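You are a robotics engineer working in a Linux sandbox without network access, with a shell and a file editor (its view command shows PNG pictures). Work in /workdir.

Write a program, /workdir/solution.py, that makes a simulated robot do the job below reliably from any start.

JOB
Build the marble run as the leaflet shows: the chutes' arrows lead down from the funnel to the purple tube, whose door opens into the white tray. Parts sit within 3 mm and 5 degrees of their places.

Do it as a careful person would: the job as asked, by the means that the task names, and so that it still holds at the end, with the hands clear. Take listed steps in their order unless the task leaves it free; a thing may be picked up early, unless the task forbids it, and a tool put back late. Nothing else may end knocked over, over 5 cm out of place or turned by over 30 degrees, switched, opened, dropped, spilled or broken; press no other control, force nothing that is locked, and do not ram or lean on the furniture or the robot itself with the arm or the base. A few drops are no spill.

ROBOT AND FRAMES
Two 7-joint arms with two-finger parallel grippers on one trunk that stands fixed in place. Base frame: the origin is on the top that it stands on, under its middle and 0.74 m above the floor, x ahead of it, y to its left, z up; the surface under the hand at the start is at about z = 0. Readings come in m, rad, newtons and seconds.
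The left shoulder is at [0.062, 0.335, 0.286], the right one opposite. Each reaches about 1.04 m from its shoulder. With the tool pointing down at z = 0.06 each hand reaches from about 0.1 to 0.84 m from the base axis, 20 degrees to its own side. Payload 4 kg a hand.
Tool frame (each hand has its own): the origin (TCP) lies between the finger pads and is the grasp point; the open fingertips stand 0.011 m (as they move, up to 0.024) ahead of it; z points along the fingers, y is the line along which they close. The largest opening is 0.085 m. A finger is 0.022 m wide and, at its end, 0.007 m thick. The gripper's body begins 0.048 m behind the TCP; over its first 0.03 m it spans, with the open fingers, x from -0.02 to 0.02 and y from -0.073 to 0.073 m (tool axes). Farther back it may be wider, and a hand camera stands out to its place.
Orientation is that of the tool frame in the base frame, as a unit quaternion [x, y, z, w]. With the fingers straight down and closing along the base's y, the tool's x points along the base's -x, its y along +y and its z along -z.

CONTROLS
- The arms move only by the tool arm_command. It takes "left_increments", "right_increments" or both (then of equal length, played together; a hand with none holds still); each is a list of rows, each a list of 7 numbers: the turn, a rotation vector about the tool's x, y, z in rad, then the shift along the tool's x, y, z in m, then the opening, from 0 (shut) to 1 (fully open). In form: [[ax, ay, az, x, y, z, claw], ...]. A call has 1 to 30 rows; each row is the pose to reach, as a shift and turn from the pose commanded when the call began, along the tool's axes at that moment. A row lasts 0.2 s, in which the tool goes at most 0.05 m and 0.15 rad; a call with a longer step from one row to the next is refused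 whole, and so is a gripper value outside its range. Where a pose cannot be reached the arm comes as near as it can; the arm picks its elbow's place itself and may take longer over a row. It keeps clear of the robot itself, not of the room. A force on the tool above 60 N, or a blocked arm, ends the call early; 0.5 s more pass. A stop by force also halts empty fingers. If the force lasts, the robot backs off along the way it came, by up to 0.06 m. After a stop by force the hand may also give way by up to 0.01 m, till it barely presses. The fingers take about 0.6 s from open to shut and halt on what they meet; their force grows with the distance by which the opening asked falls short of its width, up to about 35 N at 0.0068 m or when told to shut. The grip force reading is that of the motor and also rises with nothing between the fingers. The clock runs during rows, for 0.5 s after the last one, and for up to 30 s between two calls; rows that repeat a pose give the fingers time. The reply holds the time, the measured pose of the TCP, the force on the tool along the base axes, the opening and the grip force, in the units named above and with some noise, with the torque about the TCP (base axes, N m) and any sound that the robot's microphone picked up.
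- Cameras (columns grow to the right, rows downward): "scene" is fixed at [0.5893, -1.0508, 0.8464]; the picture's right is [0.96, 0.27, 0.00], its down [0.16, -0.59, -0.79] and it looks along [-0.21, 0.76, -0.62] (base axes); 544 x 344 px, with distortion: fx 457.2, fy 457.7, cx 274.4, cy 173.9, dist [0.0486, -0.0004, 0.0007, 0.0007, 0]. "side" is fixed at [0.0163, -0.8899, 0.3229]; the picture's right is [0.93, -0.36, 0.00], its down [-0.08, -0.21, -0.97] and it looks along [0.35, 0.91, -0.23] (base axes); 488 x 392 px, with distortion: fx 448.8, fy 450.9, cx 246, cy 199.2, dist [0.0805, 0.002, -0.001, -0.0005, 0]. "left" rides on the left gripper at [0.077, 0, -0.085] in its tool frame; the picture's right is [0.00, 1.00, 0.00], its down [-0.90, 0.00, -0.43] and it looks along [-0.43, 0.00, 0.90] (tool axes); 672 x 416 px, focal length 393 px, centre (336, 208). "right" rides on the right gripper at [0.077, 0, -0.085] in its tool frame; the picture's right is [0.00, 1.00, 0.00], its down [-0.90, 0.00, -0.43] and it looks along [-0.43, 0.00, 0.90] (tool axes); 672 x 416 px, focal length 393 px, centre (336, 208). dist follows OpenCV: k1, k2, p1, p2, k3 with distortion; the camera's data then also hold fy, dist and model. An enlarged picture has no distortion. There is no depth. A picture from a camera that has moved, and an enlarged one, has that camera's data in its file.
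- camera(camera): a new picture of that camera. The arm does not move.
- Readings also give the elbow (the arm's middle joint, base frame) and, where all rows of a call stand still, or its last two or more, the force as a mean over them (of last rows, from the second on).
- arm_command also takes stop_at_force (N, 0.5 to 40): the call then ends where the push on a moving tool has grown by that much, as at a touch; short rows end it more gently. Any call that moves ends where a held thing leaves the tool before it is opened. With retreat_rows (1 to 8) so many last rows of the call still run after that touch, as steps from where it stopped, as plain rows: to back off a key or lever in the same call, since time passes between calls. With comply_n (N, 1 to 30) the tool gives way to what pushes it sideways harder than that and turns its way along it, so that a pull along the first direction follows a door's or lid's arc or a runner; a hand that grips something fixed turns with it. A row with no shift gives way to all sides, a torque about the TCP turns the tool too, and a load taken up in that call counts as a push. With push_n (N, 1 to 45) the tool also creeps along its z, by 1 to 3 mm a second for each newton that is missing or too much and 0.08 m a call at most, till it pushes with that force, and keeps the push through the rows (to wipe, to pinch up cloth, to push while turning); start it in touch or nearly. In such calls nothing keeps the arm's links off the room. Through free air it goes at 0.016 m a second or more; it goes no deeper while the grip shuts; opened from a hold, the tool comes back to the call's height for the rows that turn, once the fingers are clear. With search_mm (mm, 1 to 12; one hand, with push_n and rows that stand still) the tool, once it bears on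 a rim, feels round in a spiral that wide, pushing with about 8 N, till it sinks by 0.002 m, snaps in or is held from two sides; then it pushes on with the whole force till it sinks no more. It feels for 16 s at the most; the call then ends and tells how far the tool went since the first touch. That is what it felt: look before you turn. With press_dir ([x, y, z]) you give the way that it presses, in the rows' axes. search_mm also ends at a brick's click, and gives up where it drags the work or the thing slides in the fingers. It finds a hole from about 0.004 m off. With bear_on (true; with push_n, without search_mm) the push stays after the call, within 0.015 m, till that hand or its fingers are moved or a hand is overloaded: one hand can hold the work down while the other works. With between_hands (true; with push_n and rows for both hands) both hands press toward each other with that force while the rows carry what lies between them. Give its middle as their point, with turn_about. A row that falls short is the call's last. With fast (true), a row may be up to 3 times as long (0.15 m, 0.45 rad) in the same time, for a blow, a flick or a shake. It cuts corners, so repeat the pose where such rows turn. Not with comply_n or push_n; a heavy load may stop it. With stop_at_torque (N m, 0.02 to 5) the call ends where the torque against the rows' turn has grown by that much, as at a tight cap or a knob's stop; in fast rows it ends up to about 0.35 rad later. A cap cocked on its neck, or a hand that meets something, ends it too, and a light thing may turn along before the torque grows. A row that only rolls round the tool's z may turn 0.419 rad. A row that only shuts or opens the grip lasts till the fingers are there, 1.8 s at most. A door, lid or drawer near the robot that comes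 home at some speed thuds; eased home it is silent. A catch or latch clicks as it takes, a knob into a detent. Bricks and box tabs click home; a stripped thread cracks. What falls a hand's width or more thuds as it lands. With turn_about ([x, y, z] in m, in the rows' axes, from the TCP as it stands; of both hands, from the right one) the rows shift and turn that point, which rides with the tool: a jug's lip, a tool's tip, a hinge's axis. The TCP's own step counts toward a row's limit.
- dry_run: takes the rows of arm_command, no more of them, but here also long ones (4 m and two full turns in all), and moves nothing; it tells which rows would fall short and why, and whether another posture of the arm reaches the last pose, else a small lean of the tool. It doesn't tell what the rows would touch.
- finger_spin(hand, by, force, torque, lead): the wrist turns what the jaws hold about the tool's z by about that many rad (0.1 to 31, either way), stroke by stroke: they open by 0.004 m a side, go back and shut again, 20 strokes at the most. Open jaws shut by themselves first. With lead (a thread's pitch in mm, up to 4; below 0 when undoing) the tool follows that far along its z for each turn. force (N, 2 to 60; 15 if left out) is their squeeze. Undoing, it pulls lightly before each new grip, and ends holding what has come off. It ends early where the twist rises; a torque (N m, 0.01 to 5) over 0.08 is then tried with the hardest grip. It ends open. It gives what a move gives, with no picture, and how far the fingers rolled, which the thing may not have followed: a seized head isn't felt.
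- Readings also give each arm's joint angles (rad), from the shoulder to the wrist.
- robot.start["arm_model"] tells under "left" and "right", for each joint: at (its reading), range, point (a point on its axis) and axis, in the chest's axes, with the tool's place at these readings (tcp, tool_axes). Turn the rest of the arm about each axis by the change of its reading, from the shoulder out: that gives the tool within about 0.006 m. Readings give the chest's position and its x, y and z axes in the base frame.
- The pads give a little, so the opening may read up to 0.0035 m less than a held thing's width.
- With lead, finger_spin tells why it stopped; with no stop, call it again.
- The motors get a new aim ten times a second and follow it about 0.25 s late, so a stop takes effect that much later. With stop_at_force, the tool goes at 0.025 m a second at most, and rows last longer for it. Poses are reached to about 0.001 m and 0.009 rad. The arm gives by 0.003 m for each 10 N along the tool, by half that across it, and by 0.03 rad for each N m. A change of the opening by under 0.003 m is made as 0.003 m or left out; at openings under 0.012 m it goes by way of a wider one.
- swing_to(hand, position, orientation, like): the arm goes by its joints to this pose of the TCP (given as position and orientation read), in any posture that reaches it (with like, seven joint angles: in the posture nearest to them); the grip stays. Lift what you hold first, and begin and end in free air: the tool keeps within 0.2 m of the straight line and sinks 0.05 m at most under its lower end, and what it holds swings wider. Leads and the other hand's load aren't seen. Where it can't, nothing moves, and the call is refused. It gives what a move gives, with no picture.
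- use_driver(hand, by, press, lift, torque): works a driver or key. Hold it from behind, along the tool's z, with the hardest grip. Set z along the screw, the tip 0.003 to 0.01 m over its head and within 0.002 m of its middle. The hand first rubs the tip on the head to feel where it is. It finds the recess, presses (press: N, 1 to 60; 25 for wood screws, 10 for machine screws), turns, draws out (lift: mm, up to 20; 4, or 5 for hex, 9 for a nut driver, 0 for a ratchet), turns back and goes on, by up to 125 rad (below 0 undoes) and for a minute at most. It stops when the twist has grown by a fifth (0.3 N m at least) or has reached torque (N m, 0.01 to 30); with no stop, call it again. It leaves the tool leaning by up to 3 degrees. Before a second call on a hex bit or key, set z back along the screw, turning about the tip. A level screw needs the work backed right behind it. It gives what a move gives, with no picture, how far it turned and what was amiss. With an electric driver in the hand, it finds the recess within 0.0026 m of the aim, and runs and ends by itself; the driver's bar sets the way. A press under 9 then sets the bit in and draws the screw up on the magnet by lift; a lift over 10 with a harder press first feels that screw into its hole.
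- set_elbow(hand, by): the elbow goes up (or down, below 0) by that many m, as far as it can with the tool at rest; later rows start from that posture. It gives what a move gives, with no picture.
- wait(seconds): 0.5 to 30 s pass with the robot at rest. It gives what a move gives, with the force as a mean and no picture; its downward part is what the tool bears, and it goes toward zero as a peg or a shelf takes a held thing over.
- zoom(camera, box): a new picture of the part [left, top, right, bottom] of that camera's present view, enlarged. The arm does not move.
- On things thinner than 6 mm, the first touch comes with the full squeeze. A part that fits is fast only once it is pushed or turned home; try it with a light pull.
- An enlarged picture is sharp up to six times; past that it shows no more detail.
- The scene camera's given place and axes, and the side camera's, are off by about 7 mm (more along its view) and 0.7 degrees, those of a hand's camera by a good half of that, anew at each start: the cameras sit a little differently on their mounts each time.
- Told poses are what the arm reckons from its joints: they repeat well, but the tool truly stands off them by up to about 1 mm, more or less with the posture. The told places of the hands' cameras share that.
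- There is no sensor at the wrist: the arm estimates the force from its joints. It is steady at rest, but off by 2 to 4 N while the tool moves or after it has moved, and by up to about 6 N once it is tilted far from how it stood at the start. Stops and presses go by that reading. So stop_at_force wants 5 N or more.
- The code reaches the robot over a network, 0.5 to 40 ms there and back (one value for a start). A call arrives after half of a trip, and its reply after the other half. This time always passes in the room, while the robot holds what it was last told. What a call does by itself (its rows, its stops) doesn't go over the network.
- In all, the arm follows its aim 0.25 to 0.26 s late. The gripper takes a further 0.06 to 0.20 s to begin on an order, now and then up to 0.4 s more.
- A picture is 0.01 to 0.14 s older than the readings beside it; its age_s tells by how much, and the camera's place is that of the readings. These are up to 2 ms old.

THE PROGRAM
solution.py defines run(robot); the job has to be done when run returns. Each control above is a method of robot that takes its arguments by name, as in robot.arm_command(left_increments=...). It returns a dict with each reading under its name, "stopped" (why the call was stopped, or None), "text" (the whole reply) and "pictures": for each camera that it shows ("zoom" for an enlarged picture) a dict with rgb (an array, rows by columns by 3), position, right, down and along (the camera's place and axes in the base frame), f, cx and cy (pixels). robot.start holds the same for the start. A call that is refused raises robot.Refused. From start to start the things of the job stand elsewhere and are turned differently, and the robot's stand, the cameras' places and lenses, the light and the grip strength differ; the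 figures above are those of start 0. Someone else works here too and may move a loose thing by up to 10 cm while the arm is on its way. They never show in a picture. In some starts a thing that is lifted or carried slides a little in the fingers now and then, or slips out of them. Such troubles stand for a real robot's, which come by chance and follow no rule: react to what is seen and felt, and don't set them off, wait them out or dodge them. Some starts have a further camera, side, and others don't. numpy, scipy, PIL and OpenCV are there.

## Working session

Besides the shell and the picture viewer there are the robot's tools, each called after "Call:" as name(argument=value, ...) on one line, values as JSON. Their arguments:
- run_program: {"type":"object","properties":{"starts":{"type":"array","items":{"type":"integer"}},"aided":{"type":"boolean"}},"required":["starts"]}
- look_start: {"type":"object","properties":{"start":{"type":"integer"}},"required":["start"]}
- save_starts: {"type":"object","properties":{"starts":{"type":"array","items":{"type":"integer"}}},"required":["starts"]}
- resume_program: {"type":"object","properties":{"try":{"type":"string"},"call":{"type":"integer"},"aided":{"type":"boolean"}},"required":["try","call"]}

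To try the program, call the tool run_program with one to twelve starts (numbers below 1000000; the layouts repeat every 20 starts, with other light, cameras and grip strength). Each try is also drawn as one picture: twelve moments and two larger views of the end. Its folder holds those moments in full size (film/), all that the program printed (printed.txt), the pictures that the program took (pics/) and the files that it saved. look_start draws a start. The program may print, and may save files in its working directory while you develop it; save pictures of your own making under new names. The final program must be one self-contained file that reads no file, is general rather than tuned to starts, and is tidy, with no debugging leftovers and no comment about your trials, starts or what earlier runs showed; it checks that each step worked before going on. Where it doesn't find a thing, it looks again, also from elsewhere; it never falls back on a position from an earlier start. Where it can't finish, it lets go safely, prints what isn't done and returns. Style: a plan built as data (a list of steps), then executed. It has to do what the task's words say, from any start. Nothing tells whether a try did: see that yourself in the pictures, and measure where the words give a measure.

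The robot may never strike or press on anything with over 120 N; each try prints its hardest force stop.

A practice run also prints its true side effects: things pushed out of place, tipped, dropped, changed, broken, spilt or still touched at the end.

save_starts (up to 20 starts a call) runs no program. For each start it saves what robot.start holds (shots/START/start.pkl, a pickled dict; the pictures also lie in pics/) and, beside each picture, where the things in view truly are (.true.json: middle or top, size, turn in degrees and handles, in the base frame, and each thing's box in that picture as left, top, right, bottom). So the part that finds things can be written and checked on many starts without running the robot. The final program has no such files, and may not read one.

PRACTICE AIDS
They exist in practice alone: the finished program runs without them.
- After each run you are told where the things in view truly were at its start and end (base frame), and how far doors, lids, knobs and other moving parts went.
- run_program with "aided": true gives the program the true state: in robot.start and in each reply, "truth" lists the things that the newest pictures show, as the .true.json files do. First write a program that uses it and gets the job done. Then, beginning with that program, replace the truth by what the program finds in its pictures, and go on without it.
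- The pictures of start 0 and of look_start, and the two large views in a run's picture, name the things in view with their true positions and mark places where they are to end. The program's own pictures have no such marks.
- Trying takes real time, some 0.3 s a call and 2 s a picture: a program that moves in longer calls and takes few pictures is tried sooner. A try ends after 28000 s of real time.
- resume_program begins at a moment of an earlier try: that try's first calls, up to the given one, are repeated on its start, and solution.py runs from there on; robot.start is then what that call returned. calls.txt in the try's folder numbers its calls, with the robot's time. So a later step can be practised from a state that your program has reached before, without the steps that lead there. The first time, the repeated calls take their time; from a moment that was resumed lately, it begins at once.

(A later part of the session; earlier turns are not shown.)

```bash
cd /workdir && cat src/a_geometry.py src/b_shapes.py src/c_vision.py
```

```text
"""Builds the marble run of the leaflet with two arms and their hand cameras.

The leaflet's steps are the list PLAN. The program surveys the table, calibrates the hand
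cameras on the base's sockets, and then does each step in a loop of look, act and check.
Poses are 4 x 4 matrices in the base frame. A part's origin is the middle of its spigot's foot,
its z points up and its x along its arrow or out of its door.
"""
import contextlib
import copy
import functools
import itertools
from collections import Counter, namedtuple

import cv2
import numpy as np
from scipy import ndimage
from scipy.optimize import least_squares
from scipy.spatial.transform import Rotation, Slerp

# ---------------------------------------------------------------------------- the plan

# A chute spans two columns and its arrow runs from the first to the second. Left and right
# are as in the leaflet, where the tray is in front.
Step = namedtuple("Step", "kind level columns")
PLAN = [
    Step("purple tube", 0, ("tray",)),
    Step("yellow tube", 0, ("left",)),
    Step("yellow tube", 0, ("right",)),
    Step("green chute", 1, ("left", "tray")),
    Step("yellow tube", 1, ("right",)),
    Step("blue chute", 2, ("right", "left")),
    Step("yellow tube", 2, ("tray",)),
    Step("orange chute", 3, ("tray", "right")),
    Step("yellow tube", 3, ("left",)),
    Step("pink roof", 4, ("right",)),
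    Step("red chute", 4, ("left", "tray")),
    Step("pink roof", 5, ("tray",)),
    Step("teal funnel", 5, ("left",)),
]

MM = 0.001
SOCKETS = {"tray": (0.0, -0.025), "left": (-0.055, 0.0703), "right": (0.055, 0.0703)}
PLATE_HALF = (0.085, 0.105)
PLATE_TOP = 0.014
SOCKET_TOP = 0.026
SPIGOT = 0.008
LEVEL = 0.036
SPAN = 0.11


def carries(lower, upper):
    return upper.level == lower.level + 1 and bool(set(lower.columns) & set(upper.columns))


# ---------------------------------------------------------------------------- geometry

X, Y, Z = np.eye(3)


def turn(axis, angle):
    return Rotation.from_rotvec(np.asarray(axis, float) * angle).as_matrix()


def pose(rotation=np.eye(3), place=(0, 0, 0)):
    result = np.eye(4)
    result[:3, :3], result[:3, 3] = rotation, place
    return result


def inverse(frame):
    return np.linalg.inv(frame)


def apply(frame, points):
    return np.asarray(points, float) @ frame[:3, :3].T + frame[:3, 3]


def shifted(frame, by):
    return pose(place=by) @ frame


def about(point, rotation):
    return pose(rotation, point - rotation @ point)


def rotation_vector(frame):
    return Rotation.from_matrix(frame[:3, :3]).as_rotvec()


def heading(vector):
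    return np.arctan2(vector[1], vector[0])


def wrap(angle):
    return (angle + np.pi) % (2 * np.pi) - np.pi


def length(vectors):
    return np.linalg.norm(vectors, axis=-1)


def unit(vectors):
    return vectors / np.maximum(length(vectors), 1e-12)[..., None]


def angle_between(a, b):
    return float(np.arccos(np.clip(unit(a) @ unit(b), -1, 1)))


def circle(radius, z, count):
    angles = np.linspace(0, 2 * np.pi, count, endpoint=False)
    return np.stack([radius * np.cos(angles), radius * np.sin(angles), np.full(count, z)], 1)


def grid(*axes):
    return np.stack(np.meshgrid(*axes, indexing="ij"), -1)


def box_distance(points, low, high):
    beyond = np.maximum(np.asarray(low) - points, points - np.asarray(high))
    return length(np.maximum(beyond, 0)) + np.minimum(beyond.max(-1), 0)


def box_crossing(points, eye, low, high):
    """At which shares of the way from each point to the eye the box begins and ends."""
    rays = eye - points
    ends = np.stack([low - points, high - points]) / np.where(np.abs(rays) < 1e-9, 1e-9, rays)
    return np.maximum(ends.min(0).max(-1), MM / length(rays)), np.minimum(ends.max(0).min(-1), 1)


def segment_distance(points, start, end):
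    along = np.subtract(end, start)
    share = np.clip((points - start) @ along / (along @ along), 0, 1)
    return length(points - start - share[..., None] * along)


# ---------------------------------------------------------------------------- the parts' shapes

class Shape:
    """Turned bodies on upright axes, less doors, plus boxes. Profiles are (z, radius); all is given in mm."""

    def __init__(self, outer, inner, rims, axes=((0, 0),), lines=(), boxes=(), doors=()):
        self.outer, self.inner, self.rims = (np.array(v, float) * MM for v in (outer, inner, rims))
        self.axes = np.array([(x, y, 0) for x, y in axes], float) * MM
        self.lines, self.boxes, self.doors = (np.reshape(v, (-1, 2, 3)) * MM for v in (lines, boxes, doors))
        self.height, self.radius = self.outer.max(0)
        self.middle = Z * self.height / 2
        hull = np.vstack([circle(r, z, 24) for z, r in self.outer])
        pieces = [hull[hull[:, 2] < SPIGOT], hull[hull[:, 2] >= SPIGOT]]
        self.pieces = [piece + axis for piece in pieces if len(piece) for axis in self.axes]
        self.pieces += [grid(*box.T).reshape(-1, 3) for box in self.boxes]
        self.corners = np.vstack(self.pieces)
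        self.reach = length(self.corners - self.middle).max()

    def solid(self, points, grow=-0.3 * MM):
        z = points[..., 2]
        level = (z > self.outer[0, 0] - grow) & (z < self.height + grow)
        outer = np.interp(z, *self.outer.T) + grow
        inner = np.interp(z, *self.inner.T) - grow
        result = np.zeros(z.shape, bool)
        for axis in self.axes:
            radius = np.hypot(points[..., 0] - axis[0], points[..., 1] - axis[1])
            result |= level & (radius < outer) & (radius > inner)
        for low, high in self.doors:
            result &= ~((points > low + grow) & (points < high - grow)).all(-1)
        for low, high in self.boxes:
            result |= ((points > low - grow) & (points < high + grow)).all(-1)
        return result

    def distance(self, points):
        """Distance from the shape with its turned bodies taken as full cylinders."""
        result = [box_distance(points, *box) for box in self.boxes]
        for axis in self.axes:
            flat = np.stack([length((points - axis)[..., :2]), points[..., 2]], -1)
            result.append(box_distance(flat, (-1, 0), (self.radius, self.height)))
        return np.min(result, 0)

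    def edges(self, eye):
        """Points and tangents of the creases and of the outline as seen from the eye."""
        points, tangents, lines = [], [], list(self.lines)
        for axis in self.axes:
            for z, radius in self.rims:
                ring = circle(radius, z, max(8, int(radius / 0.25 / MM)))
                points.append(ring + axis)
                tangents.append(unit(np.cross(Z, ring)))
            away = eye - axis
            for (z0, r0), (z1, r1) in zip(self.outer, self.outer[1:]):
                if z1 - z0 < 6 * MM:
                    continue
                cosine = (r0 + (r1 - r0) / (z1 - z0) * (away[2] - z0)) / (length(away[:2]) + 1e-9)
                for side in (-1, 1) if abs(cosine) < 1 else ():
                    out = turn(Z, heading(away) + side * np.arccos(cosine)) @ X
                    lines.append((axis + out * r0 + Z * z0, axis + out * r1 + Z * z1))
        for start, end in lines:
            count = int(np.clip(length(end - start) / 1.5 / MM, 10, 30))
            points.append(np.linspace(start, end, count + 2)[1:-1])
            tangents.append(np.tile(unit(end - start), (count, 1)))
        return np.vstack(points), np.vstack(tangents)


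FOOT = [(0, 13.7), (1, 14.7), (7.99, 14.7), (8, 18)]
BARREL = dict(outer=FOOT + [(43.5, 18), (44, 17.5)],
              inner=[(0, 11), (8, 11), (12, 15.1), (43.2, 15.1), (44, 15.9)],
              rims=[(43.6, 17.9), (43.2, 15.1), (8, 18), (0.8, 14.6), (0, 11)])
TUBE = Shape(**BARREL)
EXIT = Shape(outer=BARREL["outer"], inner=[(14.9, -1), (15, 15.1)] + BARREL["inner"][-2:], rims=BARREL["rims"],
             lines=[[(x, y, 15), (x, y, 36)] for x in (10.9, 14.6) for y in (-10.5, 10.5)],
             doors=[[(0, -10.5, 15), (19, 10.5, 36)]])
SLOPE = -0.067
ARROW = [(-28.3, -2.6), (3.9, -2.6), (3.9, -8.2), (28.3, 0), (3.9, 8.2), (3.9, 2.6), (-28.3, 2.6), (-28.3, -2.6)]
CHUTE = Shape(**BARREL, axes=[(-55, 0), (55, 0)],
              lines=[[(x, y, z + SLOPE * x) for x in (-40, 40)] for y in (-13, 13) for z in (12.5, 29.5)]
              + [[(x, y, 14.2 + SLOPE * x) for x, y in ends] for ends in zip(ARROW, ARROW[1:])],
              boxes=[[(-40, -13, 10.5), (40, 13, 12)], [(-67, -12, 14), (-43, 12, 17)],
                     [(-42, -13, 14), (42, -10, 27)], [(-42, 10, 14), (42, 13, 27)]],
              doors=[[(-55, -10.5, 12), (55, 10.5, 33)]])
RIM = Shape(outer=[(35, 18)] + BARREL["outer"][-2:], inner=BARREL["inner"], rims=BARREL["rims"][:2])
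ROOF = Shape(outer=FOOT + [(19, 18), (37.3, 1.5), (38, 0.2)], inner=[(0, -1), (38, -1)],
             rims=[(19, 18), (8, 18), (0.8, 14.6), (0, 11)])
FUNNEL = Shape(outer=FOOT + [(12, 18), (26, 28.5), (38, 28.5)],
               inner=[(0, 11), (10, 11), (28, 26), (38, 26)],
               rims=[(38, 28.5), (38, 26), (26, 28.5), (8, 18), (0.8, 14.6), (0, 11)])
COLLAR = dict(outer=[(14, 19), (26, 19)], inner=[(14, 15), (25.2, 15), (26, 15.6)], rims=[(26, 19), (25.8, 15.2)])
SOCKET = Shape(**COLLAR)
BASE = Shape(**COLLAR, axes=np.array(list(SOCKETS.values())) / MM,
             lines=[[(x, -96, 30), (x, -34, 30)] for x in (-40, -36, 36, 40)]
             + [[(-36, y, 30), (36, y, 30)] for y in (-100, -96)]
             + [[(x, 0, 14), (x, y, 14)] for x in (-85, 85) for y in (-90, 90)]
             + [[(0, y, 14), (x, y, 14)] for x in (-70, 70) for y in (-105, 105)],
             boxes=[[(-85, -105, 0), (85, 105, 14)], [(-40, -100, 14), (40, -96, 30)],
                    [(-40, -100, 14), (-36, -30, 30)], [(36, -100, 14), (40, -30, 30)],
                    [(-40, -34, 14), (-20, -30, 30)], [(20, -34, 14), (40, -30, 30)]])
SHAPES = {"tube": TUBE, "chute": CHUTE, "roof": ROOF, "funnel": FUNNEL,
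          "rim": RIM, "socket": SOCKET, "base": BASE}


class Body:
    """A thing of the kit, where it is believed to be."""

    def __init__(self, kind, frame):
        self.kind, self.pose = kind, frame
        self.colour, self.form = kind.split()
        self.shape = EXIT if kind == "purple tube" else SHAPES[self.form]

    @property
    def middle(self):
        return apply(self.pose, self.shape.middle)

    @property
    def lean(self):
        return angle_between(self.pose[:3, 2], Z)

    @property
    def fallen(self):
        return self.lean > 0.5

    @property
    def stands(self):
        """Whether it is upright on the table itself."""
        return self.lean < 0.1 and self.pose[2, 3] < 0.005

    @property
    def corners(self):
        return apply(self.pose, self.shape.corners)

    @property
    def ends(self):
        """The foot and the top of each upright axis."""
        return apply(self.pose, np.vstack([self.shape.axes, self.shape.axes + Z * self.shape.height]))

    @property
    def round(self):
        return self.shape not in (CHUTE, EXIT)

    def spun(self, angle):
        return Body(self.kind, self.pose @ pose(turn(Z, angle)))

    def moved(self, change):
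        return Body(self.kind, change @ self.pose)

    def apart(self, other):
        """How far this pose of the thing is from the other, at the corner that differs most."""
        return length(self.corners - other.corners).max()

    def coincides(self, other):
        return self.kind == other.kind and length(self.ends - other.ends).max() < 2.5 * MM

    def distance(self, points):
        return self.shape.distance(apply(inverse(self.pose), points))

    def hides(self, points, eye, grow=-0.3 * MM):
        back = inverse(self.pose)
        points, eye = apply(back, points), apply(back, eye)
        corners = self.shape.corners
        enter, leave = box_crossing(points, eye, corners.min(0) - grow, corners.max(0) + grow)
        crossing = np.flatnonzero(enter < leave)
        shares = np.linspace(enter[crossing], leave[crossing], 70)[..., None]
        result = np.zeros(len(points), bool)
        result[crossing] = self.shape.solid(points[crossing] + shares * (eye - points[crossing]), grow).any(0)
        return result


# ---------------------------------------------------------------------------- pictures

WIDEST = 0.085
TABLE_TINT = np.array([0.83, 1.0, 0.86], np.float32)
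# Ranges of hue in degrees and of saturation, after the picture is balanced on the table.
COLOURS = {
    "yellow": [(39, 60, 0.58, 1), (32, 60, 0.78, 1)],
    "orange": [(12, 29, 0.68, 1), (12, 23, 0.4, 1)],
    "red": [(352, 371, 0.4, 1)],
    "pink": [(312, 351, 0.22, 0.72)],
    "purple": [(245, 295, 0.18, 1)],
    "blue": [(200, 240, 0.35, 1)],
    "teal": [(157, 196, 0.45, 1)],
    "green": [(115, 152, 0.36, 1)],
    "wooden": [(24, 42, 0.3, 0.68)],
    "table": [(105, 165, 0.1, 0.32), (80, 105, 0.17, 0.32)],
}


def fingertip(opening):
    """How far the fingertips stand ahead of the tool's origin."""
    return 0.0245 - 0.0135 * (opening / WIDEST) ** 3


def gripper_boxes(opening):
    """The fingers, their links, the gripper's body and what is mounted on it, in tool axes."""
    half, tip = opening / 2, fingertip(opening)
    finger = np.array([[(-0.011, half, tip - 0.038), (0.011, half + 0.0075, tip)],
                       [(-0.0075, half, tip - 0.04), (0.0075, half + 0.0135, tip - 0.006)],
                       [(-0.0135, half, tip - 0.055), (0.0135, half + 0.018, tip - 0.036)],
                       [(-0.0135, half, tip - 0.075), (0.0135, half + 0.035, tip - 0.043)],
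                       [(-0.02, 0, -0.102), (0.02, 0.07, -0.042)]])
    body = [[(-0.056, -0.014, -0.12), (-0.03, 0.014, -0.082)],
            [(0.04, -0.015, -0.125), (0.102, 0.015, -0.078)],
            [(-0.039, -0.039, -0.31), (0.039, 0.039, -0.1)],
            [(0.03, -0.047, -0.165), (0.082, 0.047, -0.137)]]
    return np.vstack([finger, np.sort(finger * (1, -1, 1), 1), body])


def told_pose(picture):
    axes = Rotation.from_matrix(np.column_stack([picture[k] for k in ("right", "down", "along")]))
    return pose(axes.as_matrix(), picture["position"])


def balance(shot):
    """Gains that take a camera's colour cast away. The commonest tint in front of the robot is the table's."""
    places = grid(np.arange(0.1, 0.45, 0.005), np.arange(-0.35, 0.35, 0.005), [0]).reshape(-1, 3)
    colours = sample(shot.rgb, shot.project(places[shot.sees(places)])[None])[0] + 0.5
    tints = colours / colours[:, 1:2]
    for _ in range(4):
        apart = length(tints - np.median(tints, 0))
        tints = tints[apart <= np.percentile(apart, 80)]
    return TABLE_TINT / np.median(tints, 0)


class Shot:
    """A picture of a hand camera, with the camera's corrected pose."""

    def __init__(self, picture, tool, opening, mount=np.eye(4), gains=1.0):
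        self.told, self.tool = told_pose(picture), tool
        self.focal = float(picture["f"])
        self.centre = np.array([picture["cx"], picture["cy"]]) - 0.5
        self.rgb = cv2.GaussianBlur(picture["rgb"].astype(np.float32) * np.float32(gains), (0, 0), 0.8)
        self.size = self.rgb.shape[:2]
        self.hsv = cv2.cvtColor(self.rgb, cv2.COLOR_RGB2HSV)
        self.opening, self.masks = opening, {}
        self.remount(mount)

    def remount(self, mount):
        self.pose = self.told @ mount
        self.eye = self.pose[:3, 3]
        self.fingers = gripper_boxes(self.opening)[:10] + np.array([[-1, 0, -1], [1, 0, 1]]) * 1.5 * MM
        hidden = self.fill([apply(self.tool, grid(*box.T).reshape(-1, 3)) for box in self.fingers])
        self.clear = ~grown(hidden, 3)

    def around(self, point, radius):
        """The part of the picture that shows everything within the radius of the point."""
        middle, half = self.project(point), 1.35 * radius * self.scale(point) + 8
        size = np.array(self.size[::-1])
        left, top = np.clip(middle - half, 0, size - 8).astype(int)
        right, bottom = np.clip(middle + half, 8, size).astype(int)
        part = copy.copy(self)
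        part.rgb, part.hsv, part.clear = (v[top:bottom, left:right] for v in (self.rgb, self.hsv, self.clear))
        part.centre, part.size, part.masks = self.centre - (left, top), part.clear.shape, {}
        return part

    def project(self, points):
        local = (points - self.eye) @ self.pose[:3, :3]
        return self.centre + self.focal * local[..., :2] / np.maximum(local[..., 2:], 0.005)

    def rays(self, pixels):
        flat = (np.asarray(pixels, float) - self.centre) / self.focal
        return unit(np.concatenate([flat, np.ones_like(flat[..., :1])], -1)) @ self.pose[:3, :3].T

    def on_level(self, pixels, z):
        rays = self.rays(pixels)
        return self.eye + rays * (z - self.eye[2]) / np.minimum(rays[..., 2:], -0.01)

    def scale(self, point):
        """Pixels per metre at that point."""
        return self.focal / max((point - self.eye) @ self.pose[:3, 2], 0.02)

    def fill(self, pieces):
        mask = np.zeros(self.size, np.uint8)
        for piece in pieces:
            outline = np.clip(self.project(piece) * 8, -1e5, 1e5).round().astype(np.int32)
            cv2.fillConvexPoly(mask, cv2.convexHull(outline), 1, shift=3)
        return mask > 0

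    def silhouette(self, body):
        pieces = body.shape.pieces
        if body.form == "chute":
            pieces = pieces[:4] + [CHUTE.lines.reshape(-1, 3)]
        return self.fill([apply(body.pose, piece) for piece in pieces])

    def mask(self, colour):
        if colour not in self.masks:
            hue, saturation, value = np.moveaxis(self.hsv, -1, 0)
            found = np.zeros(self.size, bool)
            for h0, h1, s0, s1 in COLOURS[colour]:
                found |= ((hue - h0) % 360 <= h1 - h0) & (saturation >= s0) & (saturation <= s1)
            self.masks[colour] = found & (value > 35 if colour == "table" else saturation * value > 9)
        return self.masks[colour]

    def sees(self, points):
        """Whether the points are in the picture and not behind the fingers."""
        pixels, back = self.project(points), inverse(self.tool)
        result = ((pixels > 2) & (pixels < np.array(self.size[::-1]) - 3)).all(-1)
        for box in self.fingers:
            result &= np.greater(*box_crossing(apply(back, points), apply(back, self.eye), *box))
        return result


def lookup(image, pixels, outside=0):
    column, row = np.moveaxis(np.rint(pixels).astype(int), -1, 0)
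    inside = (column >= 0) & (column < image.shape[1]) & (row >= 0) & (row < image.shape[0])
    return np.where(inside, image[row * inside, column * inside], outside)


def sample(image, pixels):
    return cv2.remap(image, np.ascontiguousarray(pixels, np.float32), None, cv2.INTER_LINEAR,
                     borderMode=cv2.BORDER_REPLICATE)


def grown(mask, radius):
    """The mask grown by so many pixels, or shrunk if the radius is negative."""
    disc = cv2.getStructuringElement(cv2.MORPH_ELLIPSE, (2 * max(1, round(abs(radius))) + 1,) * 2)
    return (cv2.dilate if radius > 0 else cv2.erode)(mask.astype(np.uint8), disc) > 0


# ---------------------------------------------------------------------------- fitting shapes to pictures

Fit = namedtuple("Fit", "body support")


def freedom(shifts=(), turns=()):
    """The ways in which a pose may be off, each as long as it may be off."""
    return np.array([[*v, 0, 0, 0] for v in shifts] + [[0, 0, 0, *v] for v in turns], float)


def visible_edges(shot, body, others):
    points, tangents = body.shape.edges(apply(inverse(body.pose), shot.eye))
    points, tangents = apply(body.pose, points), tangents @ body.pose[:3, :3].T
    keep = shot.sees(points) & ~body.hides(points, shot.eye)
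    for other in others:
        keep[keep] = ~other.hides(points[keep], shot.eye, 0.5 * MM)
    points, tangents = points[keep], tangents[keep]
    pixels = shot.project(points)
    along = unit(shot.project(points + tangents * 1e-4) - pixels)
    return points, pixels, along[:, ::-1] * (1, -1)


def flow(shot, points, pivot, ways):
    """How the points move in the picture for each of the ways."""
    motion = ways[:, None, :3] + np.cross(ways[:, None, 3:], points - pivot)
    return (shot.project(points + 0.01 * motion) - shot.project(points)) * 100


def displaced(body, twist):
    return body.moved(shifted(about(body.middle, turn(twist[3:], 1)), twist[:3]))


def edge_field(shot, colour):
    """Edges of that colour as complex numbers: strength up to 1, and twice the direction."""
    across, down = (cv2.Sobel(shot.rgb, cv2.CV_32F, i, 1 - i) / 8 for i in (1, 0))
    xx, yy, xy = (across * across).sum(2), (down * down).sum(2), (across * down).sum(2)
    field = np.dstack([xx - yy, 2 * xy]) / (xx + yy + (2 + 0.04 * shot.hsv[..., 2]) ** 2)[..., None]
    return field * grown(shot.mask(colour), 12 if colour == "wooden" else 3)[..., None]


def search(shots, body, ways, others):
    """The pose within the ways whose edges best lie on the pictures', from coarse to fine."""
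    views, slopes = [], []
    for shot in shots:
        shot = shot.around(body.middle, body.shape.reach + length(np.abs(ways[:, :3]).sum(0)))
        points, pixels, normals = (v[::1 + len(v) // 200] for v in visible_edges(shot, body, others))
        if len(points) >= 20:
            motion = flow(shot, points, body.middle, ways)
            views.append((edge_field(shot, body.colour), pixels, motion, np.conj((normals @ (1, 1j)) ** 2)))
            slopes.extend((motion * normals).sum(2).T)
    if not views:
        return body
    _, spans, modes = np.linalg.svd(slopes / np.sqrt(len(slopes)), full_matrices=False)
    finest = max(1.0, 0.35 * MM * shots[0].scale(body.middle))
    blur = max(finest, spans.max() / 6)
    dice = np.random.default_rng(0)
    trials = np.vstack([np.zeros(len(ways)), dice.uniform(-1, 1, (250 * len(ways), len(ways)))])

    def scores(field, pixels, motion, direction):
        soft = cv2.GaussianBlur(field, (0, 0), blur) @ np.array([1, 1j], np.complex64)
        return (lookup(soft, pixels + np.tensordot(trials, motion, 1)) * direction).real.sum(1)

    for _ in range(5):
        best = trials[np.argsort(-sum(scores(*view) for view in views))[:10]]
        scatter = dice.normal(size=(20 * len(ways), 10, len(ways))) * np.minimum(blur / spans, 0.4)
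        trials = np.clip(np.vstack([best, *(best + 0.8 * scatter @ modes)]), -1.1, 1.1)
        blur = max(finest, blur * 0.55)
    return displaced(body, best[0] @ ways)


def nearest_edges(shot, body, ways, others):
    """For each edge point: how far off the picture's edge is, its strength, and what the ways do to it."""
    points, pixels, normals = visible_edges(shot, body, others)
    if not len(points):
        return np.zeros((0, 2 + len(ways)))
    slack = max(1.2, 0.4 * MM * shot.scale(body.middle))
    offsets = np.linspace(-2.5, 2.5, 31)
    lines = pixels[:, None] + slack * offsets[:, None] * normals[:, None]
    along = normals[:, ::-1] * (1, -1)
    step = sum(sign * sample(shot.rgb, lines + (sign * 0.8 * normals + aside * along)[:, None])
               for sign in (-1, 1) for aside in (-1.5, 0, 1.5))
    strength = length(step) / 3 / (4 + 0.06 * lookup(shot.hsv[..., 2], pixels))[:, None]
    before, here, after = strength[:, :-2], strength[:, 1:-1], strength[:, 2:]
    peaks = here * (here >= before) * (here > after)
    at = (np.arange(len(points)), np.argmax(peaks * np.exp(-offsets[1:-1] ** 2 / 3), 1))
    bend = np.minimum(before[at] - 2 * here[at] + after[at], -1e-6)
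    miss = offsets[1:-1][at[1]] + np.clip((before[at] - after[at]) / bend, -1, 1) / 12
    slopes = (flow(shot, points, body.middle, ways) * normals).sum(2).T / slack
    return np.column_stack([miss, peaks[at], slopes])


def refine(shots, body, ways, others):
    """Least squares on the nearest edges. The support is the share of edges that were found."""
    support, total = 0.0, np.zeros(len(ways))
    for _ in range(3):
        edges = np.vstack([nearest_edges(shot, body, ways, others) for shot in shots])
        if len(edges) < 20:
            return Fit(body, 0.0)
        miss, strength, slopes = edges[:, 0], edges[:, 1], edges[:, 2:]
        change = np.zeros(len(ways))
        for _ in range(6):
            weights = strength ** 2 / (strength ** 2 + 1.5) / (8 + 32 * (miss - slopes @ change) ** 2)
            change = np.linalg.solve((slopes.T * weights) @ slopes + np.eye(len(ways)),
                                     (slopes.T * weights) @ miss - total)
        body, total = displaced(body, change @ ways), total + change
        support = np.mean((strength > 0.55) & (np.abs(miss - slopes @ change) < 1))
    return Fit(body, float(support))


def fit_jointly(shots, body, ways, others=()):
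    return refine(shots, search(shots, body, ways, others), ways, others)


def fit(shot, body, ways, others=()):
    return fit_jointly([shot], body, ways, others)


def best_of(fits):
    return max(fits, key=lambda found: found.support)
```

```bash
cd /workdir && cat src/d_arm.py src/e_find.py
```

```text
# ---------------------------------------------------------------------------- the arms

UPPER_ARM, FOREARM, HAND = 0.4208, 0.3143, 0.3095
JOINT_LOW = np.array([-3.05, -0.45, -3.05, 0.25, -1.9, 0.2, -3.05])
JOINT_HIGH = np.array([3.05, 2.2, 3.05, 2.53, 1.9, 2.04, 3.05])
DOWN = np.diag([1.0, -1.0, -1.0])
ROW_TIME, ROW_TURN, MOST_ROWS = 0.2, 0.13, 30


class Trouble(Exception):
    """Something did not go as planned."""


def pointing(yaw, tilt=0.0):
    """Tool axes with the camera on the side that yaw heads for. Tilt raises that side."""
    return turn(Z, yaw) @ turn(Y, -tilt) @ DOWN


@functools.lru_cache
def gripper_points(opening):
    return np.vstack([grid(*(np.linspace(a, b, min(5, 2 + int((b - a) / 0.009))) for a, b in box.T)).reshape(-1, 3)
                      for box in gripper_boxes(opening)])


class Arm:
    def __init__(self, robot, side):
        self.robot, self.side = robot, side
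        self.sign = 1 if side == "left" else -1
        self.shoulder = np.add(robot.start["chest position"], (0.06, 0.33 * self.sign, 0))
        self.mount, self.gains, self.claw = np.eye(4), None, 1.0
        self.load, self.load_width = None, 0.0  # the part in the hand, in tool axes
        self.read(robot.start)
        self.camera = inverse(self.pose) @ told_pose(robot.start["pictures"][side])

    @property
    def holding(self):
        return self.load is not None and abs(self.width - self.load_width) < 0.0045

    @property
    def carried(self):
        return self.load.moved(self.pose)

    def call(self, control, **arguments):
        try:
            return getattr(self.robot, control)(**arguments)
        except self.robot.Refused as refusal:
            raise Trouble(f"{control} was refused: {refusal}") from refusal

    def read(self, reply):
        def reading(name):
            return np.array(reply[f"{self.side}_{name}"])
        self.pose = pose(Rotation.from_quat(reading("orientation")).as_matrix(), reading("position"))
        self.joints, self.width = reading("joint angles"), float(reading("gripper_width"))
        self.force = reading("mean force" if f"{self.side}_mean force" in reply else "force")
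        return reply.get("stopped")

    def wrist(self, tools):
        return tools[..., :3, 3] - HAND * tools[..., :3, 2] - self.shoulder

    def posture(self, tools):
        """The joint angles for these tool poses with the elbow at its highest."""
        wrist = self.wrist(tools)
        way, out = np.arctan2(wrist[..., 1], wrist[..., 0]), length(wrist[..., :2])
        cosine = (length(wrist) ** 2 - UPPER_ARM ** 2 - FOREARM ** 2) / (2 * UPPER_ARM * FOREARM)
        bend = np.arccos(np.clip(cosine, -1, 1))
        lean = np.arctan2(out, wrist[..., 2]) - np.arctan2(np.sin(bend), UPPER_ARM / FOREARM + np.cos(bend))
        level = unit(wrist * (1, 1, 0))
        forearm = np.sin(lean + bend)[..., None] * level + np.cos(lean + bend)[..., None] * Z
        hinge = np.cross(Z, level)
        rest = np.stack([np.cross(hinge, forearm), hinge, forearm], -2) @ tools[..., :3, :3]
        return np.stack([-self.sign * way, lean, 0 * way, bend,
                         self.sign * np.arctan2(rest[..., 1, 2], rest[..., 0, 2]),
                         np.arccos(np.clip(rest[..., 2, 2], -1, 1)),
                         self.sign * np.arctan2(-rest[..., 2, 1], rest[..., 2, 0])], -1)

    def leeway(self, tools):
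        """How far the joints stay from the ends of their working ranges."""
        joints = self.posture(tools)
        return np.minimum(joints - JOINT_LOW, JOINT_HIGH - joints).min(-1)

    def polar(self, tool):
        """A pose as the wrist's heading and distance, the tool's height, its roll and its lean."""
        wrist, pointer = self.wrist(tool), tool[:3, 2]
        lean = unit(np.cross(-Z, pointer)) * angle_between(-Z, pointer)
        yaw = heading(turn(lean, -1) @ tool[:3, 0])
        return np.r_[heading(wrist), length(wrist[:2]), tool[2, 3], wrap(yaw - heading(wrist)), turn(Z, -yaw) @ lean]

    def arc(self, target, turning):
        """Poses on the way round the shoulder to the target. The hand turns within the given shares of the way."""
        shares = np.tile(np.linspace(0, 1, 25)[:, None], 7)
        shares[:, 3:] = np.interp(shares[:, 3:], turning, (0, 1))
        tools = []
        for way, out, height, roll, *lean in (1 - shares) * self.polar(self.pose) + shares * self.polar(target):
            axes = turn(Z, way + roll) @ turn(lean, 1) @ DOWN
            place = self.shoulder + turn(Z, way) @ X * out + HAND * axes[:, 2]
            tools.append(pose(axes, (*place[:2], height)))
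        return np.array(tools)

    def command(self, tools, **options):
        rows = [[*rotation_vector(step).tolist(), *step[:3, 3].tolist(), self.claw]
                for step in inverse(self.pose) @ np.array(tools)]
        return self.read(self.call("arm_command", **{f"{self.side}_increments": rows}, **options))

    def move(self, *targets, speed=0.2, rest=0, **options):
        """Goes through the targets. Returns why it stopped early, or None."""
        way = np.array([self.pose, *targets])
        turns = Rotation.from_matrix(way[:, :3, :3])
        rows = np.maximum(length(np.diff(way[:, :3, 3], axis=0)) / (speed * ROW_TIME),
                          (turns[:-1].inv() * turns[1:]).magnitude() / ROW_TURN)
        marks = np.r_[0, np.cumsum(rows + 1e-6)]
        times = np.linspace(0, marks[-1], int(np.ceil(marks[-1])) + 1)[1:]
        places = np.stack([np.interp(times, marks, way[:, i, 3]) for i in range(3)], 1)
        tools = [pose(*both) for both in zip(Slerp(marks, turns)(times).as_matrix(), places)]
        while tools:
            rolled = np.abs(self.posture(np.array(tools))[:, 6] - self.posture(self.pose)[6]) > 1.7
            count = min(MOST_ROWS - rest, np.argmax(np.r_[rolled, True]) + 1)
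            part, tools = tools[:count], tools[count:]
            stopped = self.command(part + part[-1:] * (0 if tools else rest), **options)
            if stopped:
                return stopped
            if tools:
                self.raise_elbow()
        return None

    def swing(self, tool):
        self.read(self.call("swing_to", hand=self.side, position=tool[:3, 3].tolist(),
                            orientation=Rotation.from_matrix(tool[:3, :3]).as_quat().tolist(),
                            like=self.posture(tool).tolist()))

    def raise_elbow(self):
        """Rows let the elbow wander sideways; this puts it back."""
        with contextlib.suppress(Trouble):
            if abs(self.joints[4] - self.posture(self.pose)[4]) > 0.2:
                self.read(self.call("set_elbow", hand=self.side, by=0.15))
            if abs(self.joints[2]) > 0.8:
                self.swing(self.pose)

    def grip(self, opening):
        self.claw = float(np.clip(opening / WIDEST, 0, 1))
        self.command([self.pose] * 2)

    def look(self, at=None):
        """A picture of the hand's camera, enlarged on the given points if there are any."""
        if at is None:
            reply = self.call("camera", camera=self.side)
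        else:
            lens = self.robot.start["pictures"][self.side]
            size = np.array(lens["rgb"].shape[1::-1])
            local = apply(inverse(self.pose @ self.camera @ self.mount), at)
            pixels = np.clip(size / 2 + lens["f"] * local[:, :2] / np.maximum(local[:, 2:], 0.01), 0, size)
            half = size / 2 * max((np.ptp(pixels, axis=0) / size).max(), 0.2)
            middle = np.clip((pixels.min(0) + pixels.max(0)) / 2, half, size - half)
            box = np.r_[middle - half, middle + half].round().astype(int).tolist()
            reply = self.call("zoom", camera=self.side, box=box)
        self.read(reply)
        picture = reply["pictures"][self.side if at is None else "zoom"]
        if self.gains is None:
            self.gains = balance(Shot(picture, self.pose, self.width))
        return Shot(picture, self.pose, self.width, self.mount, self.gains)


# ---------------------------------------------------------------------------- finding things

# The turns about its x at which a part can rest on a flat top.
RESTS = {"tube": (0, np.pi / 2, np.pi), "roof": (0, 1.13, np.pi / 2, 2.33),
         "funnel": (0, 1.06, np.pi / 2, np.pi), "chute": (0, np.pi / 2, -np.pi / 2, np.pi)}
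YAWS = np.linspace(-np.pi, np.pi, 24, endpoint=False)
PART_COLOURS = sorted({step.kind.split()[0] for step in PLAN})
# Mark goes up to 1, turned tells that the arrow or door was seen, detail is in pixels a mm.
Sighting = namedtuple("Sighting", "body mark turned detail")


def resting(kind, roll, yaw, place):
    """A part that rests on the level of the place, with its middle over it."""
    body = Body(kind, pose(turn(Z, yaw) @ turn(X, roll)))
    foot = (*body.middle[:2], body.corners[:, 2].min())
    return body.moved(pose(place=np.subtract(place, foot)))


def ground_under(point, base):
    on_plate = (np.abs(apply(inverse(base.pose), point)[:2]) < PLATE_HALF).all()
    return np.array([*point[:2], PLATE_TOP if on_plate else 0.0])


def find_plate(shots):
    """The pose of the base to a few mm, from a map of where the table looks wooden; or None."""
    cell = 0.004
    places = grid(np.arange(-0.05, 0.75, cell), np.arange(-0.6, 0.6, cell), [PLATE_TOP])[:, :, 0]
    votes = np.array([lookup((1.0 * shot.mask("wooden") - shot.mask("table")) * shot.clear, shot.project(places))
                      for shot in shots])
    wood = (votes.sum(0) / np.maximum(np.abs(votes).sum(0), 1)).astype(np.float32)
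    around = grid(*[np.arange(-38, 39) * cell] * 2, [0])[:, :, 0]
    best = (0.45, None)
    for yaw in np.arange(0, np.pi, 0.04):
        beyond = (np.abs(around @ turn(Z, yaw))[..., :2] - PLATE_HALF).max(-1)
        pattern = np.clip(-beyond / cell, -1, 1) * (beyond < 0.016)
        scores = cv2.filter2D(wood, -1, pattern / np.abs(pattern).sum(), borderType=cv2.BORDER_CONSTANT)
        if scores.max() > best[0]:
            best = scores.max(), pose(turn(Z, yaw), places.reshape(-1, 3)[scores.argmax()] * (1, 1, 0))
    return best[1]


def agreement(shot, body, coloured):
    """Near 1 where the colour fills the body's outline and ends there."""
    inside = shot.silhouette(body)
    pixel = MM * shot.scale(body.middle)
    border = grown(inside, 2 + 3 * pixel) & ~grown(inside, 1 + 0.5 * pixel) & shot.clear
    inside &= shot.clear
    if not inside.any() or not border.any():
        return 0.0
    covered = np.any([shot.mask(colour) for colour in PART_COLOURS], 0) & ~coloured
    in_view = shot.sees(body.corners).mean()
    return ((coloured + 0.6 * covered)[inside].mean() - coloured[border].mean()) * min(1, 0.3 + in_view)


def door_found(shot, tube):
    """The purple tube turned to where one sees out through its door; or None."""
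    mouth = apply(tube.pose, np.vstack([circle(r * MM, TUBE.height, 4 * r) for r in range(2, 15, 2)]))
    mouth = mouth[shot.sees(mouth)]
    hue = lookup(shot.hsv[..., 0], shot.project(mouth))
    bright = lookup(shot.rgb[..., 1], shot.project(mouth)) > 30
    through = bright & (hue > 15) & (hue < 200)
    beyond = mouth + 0.08 * unit(mouth - shot.eye)
    turned = [tube.spun(yaw) for yaw in np.arange(0, 2 * np.pi, 0.06)]
    open_rays = [~body.hides(beyond, shot.eye, 0) for body in turned]
    overlap = [(rays & through).sum() / ((rays | through).sum() + 12) for rays in open_rays]
    return turned[np.argmax(overlap)] if max(overlap) > 0.4 else None


def arrow_found(shot, chute):
    """The chute turned to where its white arrows point; or None."""
    x, across = grid(np.arange(-30, 31, 2) * MM, np.arange(-7, 8) * MM).reshape(-1, 2).T
    arrow = np.abs(across) < np.where(x < 0.004, 0.0027 * (x > -0.028), (0.028 - x) * 0.32)
    faces = [np.stack([x, across, 0.0142 + SLOPE * x], 1)]
    faces += [np.stack([x, 0 * x + y, 0.0205 + SLOPE * x + across], 1) for y in (-0.013, 0.013)]
    fits = []
    for yaw in (0, np.pi):
        body = chute.spun(yaw)
        eye = unit(apply(inverse(body.pose), shot.eye))
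        points = apply(body.pose, np.vstack(faces))
        seen = np.repeat([eye[2] > 0.3, eye[1] < -0.35, eye[1] > 0.35], len(x))
        seen &= shot.sees(points) & ~body.hides(points, shot.eye)
        if seen.sum() < 100:
            return None
        pale = -sample(shot.hsv, shot.project(points[seen])[None])[0, :, 1]
        drawn = np.tile(arrow, 3)[seen]
        fits.append(Fit(body, unit(pale - pale.mean()) @ unit(drawn - drawn.mean())))
    worse, better = sorted(fits, key=lambda found: found.support)
    return better.body if better.support > max(0.5, worse.support + 0.1) else None


def best_placed(shot, bodies, evidence, blob):
    """Shifts each body to where its outline covers most evidence, and gives the best two."""
    left, top, width, height = cv2.boundingRect(blob.astype(np.uint8))
    ranked = []
    for body in bodies:
        outline = shot.silhouette(body).astype(np.uint8)
        x, y, w, h = cv2.boundingRect(outline)
        if w:
            padded = cv2.copyMakeBorder(evidence, h // 2, h, w // 2, w, cv2.BORDER_CONSTANT)
            scores = cv2.matchTemplate(padded[top:top + height + h, left:left + width + w],
                                       outline[y:y + h, x:x + w].astype(np.float32), cv2.TM_CCORR)
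            _, score, _, at = cv2.minMaxLoc(scores)
            pixel = shot.project(body.middle) + at + (left - w // 2 - x, top - h // 2 - y)
            ranked.append(Fit(body.moved(pose(place=shot.on_level(pixel, body.middle[2]) - body.middle)), score))
    return [found.body for found in sorted(ranked, key=lambda found: -found.support)[:2]]


def colour_patches(shot, colour, built):
    """Where loose things of that colour are, without holes and specks."""
    coloured = ndimage.binary_fill_holes(grown(grown(shot.mask(colour), 2), -2))
    for body in built:
        if body.colour == colour:
            coloured &= ~grown(shot.silhouette(body), min(12, 3 * MM * shot.scale(body.middle)))
    return grown(grown(coloured, -1), 1)


def sight(shot, kind, seed, base, explained):
    """The resting pose that best explains the patch of colour at the seed; or None."""
    colour, form = kind.split()
    coloured = colour_patches(shot, colour, explained) & shot.clear
    labels, count = ndimage.label(coloured)
    if not count:
        return None
    pixels = np.argwhere(coloured)
    blob = labels == labels[tuple(pixels[length(pixels[:, ::-1] - shot.project(seed)).argmin()])]
    ground = shot.mask("table") | shot.silhouette(base)
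    if ground[grown(blob, 3 + 6 * MM * shot.scale(seed)) & ~blob].sum() < 0.08 * blob.sum():
        return None
    evidence = (coloured - (0.4 + 0.6 * ground) * (~coloured & ~shot.mask(colour) & shot.clear)).astype(np.float32)
    best = Fit(None, 0.5)
    for roll in RESTS[form]:
        yaws = YAWS[:12] if form == "chute" else YAWS if 0 < roll < np.pi else [0]
        ways = freedom([X * 0.006, Y * 0.006], [Z * 0.2] if len(yaws) > 1 else [])
        bodies = [resting(kind, roll, yaw, ground_under(seed, base)) for yaw in yaws]
        for body in best_placed(shot, bodies, evidence, blob):
            body, support = best_of(fit(shot, body.spun(spin), ways) for spin in [0, np.pi][:len(body.shape.axes)])
            mark = 0.6 * agreement(shot, body, coloured) + 0.4 * support - 0.03 * (roll != 0)
            best = best_of([best, Fit(body, mark)])
        if best.support > 0.88:
            break
    if best.body is None:
        return None
    turned = arrow_found(shot, best.body) if form == "chute" else \
        door_found(shot, best.body) if best.body.shape is EXIT else best.body
    return Sighting(turned or best.body, best.support, turned is not None, shot.scale(seed) * MM)


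def detect(shot, kind, base, built):
    """The loose parts of this kind in the picture, standing or lying."""
    colour, form = kind.split()
    unexplained, result = colour_patches(shot, colour, built) & shot.clear, []
    for _ in range(20):
        labels, count = ndimage.label(unexplained)
        if not count:
            break
        blob = labels == 1 + np.bincount(labels.ravel())[1:].argmax()
        seed = shot.on_level(np.argwhere(blob).mean(0)[::-1], 0.022)
        pixel = MM * shot.scale(seed)
        if seed[0] > -0.01 and pixel > 0.4 and blob.sum() > (1200 if form == "chute" else 450) * pixel ** 2:
            found = sight(shot.around(seed, SHAPES[form].reach + 0.05), kind, seed, base,
                          built + [other.body for other in result])
            if found:
                result.append(found)
                blob &= grown(shot.silhouette(found.body), 3 * pixel)
        unexplained &= ~blob
    return result


def colour_votes(shots, places, colour, known):
    """For each place, how many pictures show that colour there, less those that show something else."""
    votes = 0
    for shot in shots:
        covered = np.any([shot.mask(other) for other in PART_COLOURS], 0)
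        evidence = np.select([colour_patches(shot, colour, known), grown(shot.mask(colour), 1), covered],
                             [1, 0, -0.3], -1)
        votes += lookup(evidence * shot.clear, shot.project(places))
    return votes


def rough_poses(shots, kind, spot, known):
    """Unlike poses near the spot in which the part's skin has its colour in most pictures, the best first."""
    colour, form = kind.split()
    shape, cell, count = SHAPES[form], 0.003, 400
    steps = np.arange(-shape.reach * 1.6 - 0.02, shape.reach * 1.6 + 0.02, cell)
    votes = ndimage.gaussian_filter(colour_votes(shots, spot + grid(steps, steps, steps), colour, known), 1)
    skin = (shape.corners - shape.middle)[:, None, None, :]
    dice = np.random.default_rng(0)
    turns, middles = Rotation.random(count, 0).as_matrix(), np.zeros((count, 3))
    scores, agility = np.full(count, -np.inf), np.linspace(0, 1, count)[:, None] ** 3
    for stride in np.geomspace(0.4, 0.02, 400):
        new_turns = Rotation.from_rotvec(dice.normal(0, stride * agility, (count, 3))).as_matrix() @ turns
        new_middles = middles + dice.normal(0, stride * shape.reach / 2, (count, 3))
        cells = ((new_turns * skin).sum(-1) + new_middles - steps[0]) / cell
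        new_scores = ndimage.map_coordinates(votes, cells.T, order=0, cval=-len(shots)).mean(1)
        better = new_scores > scores
        turns[better], middles[better], scores[better] = new_turns[better], new_middles[better], new_scores[better]
    bodies = []
    for index in np.argsort(-scores):
        body = Body(kind, pose(turns[index], spot + middles[index] - turns[index] @ shape.middle))
        axes = [2] if form != "chute" else [0, 2]
        if all(length((body.pose - other.pose).T[axes]).max() > 0.35 for other in bodies):
            bodies.append(body)
    views = [shot.around(spot, 2 * shape.reach) for shot in shots]
    views = [(view, colour_patches(view, colour, known)) for view in views]
    return sorted(bodies, key=lambda body: -sum(agreement(view, body, coloured) for view, coloured in views))[:16]


def sight_jointly(shots, kind, spot, known, guesses=()):
    """The pose of a part near the spot, however it lies or leans, from pictures from several sides."""
    base, shape = next(body for body in known if body.shape is BASE), SHAPES[kind.split()[1]]

    def fitted(body, shift, angle):
        turns = body.pose[:3, :3].T[:3 if shape is CHUTE else 2]
        body, support = fit_jointly(shots, body, freedom(np.diag([1, 1, 1.5]) * shift, turns * angle), known)
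        over_plate = box_distance(apply(inverse(base.pose), body.corners), *BASE.boxes[0])
        return Fit(body, support + 30 * min(0, min(over_plate.min(), body.corners[:, 2].min()) + 0.002))

    at_rest = [body for shot in shots for body, *_ in detect(shot, kind, base, known)
               if length(body.middle - spot) < 2 * shape.reach]
    rough = sorted((fitted(body, 0.006, 0.25) for body in [*guesses, *at_rest, *rough_poses(shots, kind, spot, known)]),
                   key=lambda found: -found.support)
    flips = [about(shape.middle + Z * up, turn(axis, np.pi)) for up in (0, SPIGOT / 2) for axis in (X, Y, Z)]
    bodies = [body for body, _ in rough[:5]] + [Body(kind, rough[0].body.pose @ flip) for flip in flips]
    body, support = best_of(rough[:1] + [fitted(body, 0.003, 0.12) for body in bodies])
    return Fit(body if shape is CHUTE else body.spun(heading(body.pose[2]) - np.pi / 2), support)


def gone(shot, body):
    """Whether the picture shows bare table or wood where the body was."""
    inside = shot.silhouette(body) & shot.clear
    if not inside.any() or shot.sees(body.corners).mean() < 0.4:
        return False
    bare = (shot.mask("table") | shot.mask("wooden")) & ~colour_patches(shot, body.colour, [])
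    return bare[inside].mean() > 0.5


def distinct(sightings):
    """The best sightings first, without those that repeat or overlap a better one."""
    kept = []
    for new in sorted(sightings, key=lambda s: -s.mark - 0.1 * s.turned - 0.12 * np.log(min(s.detail, 2))):
        if all(min(old.body.distance(new.body.middle), new.body.distance(old.body.middle)) > 0.01 for old in kept):
            kept.append(new)
    return kept
```

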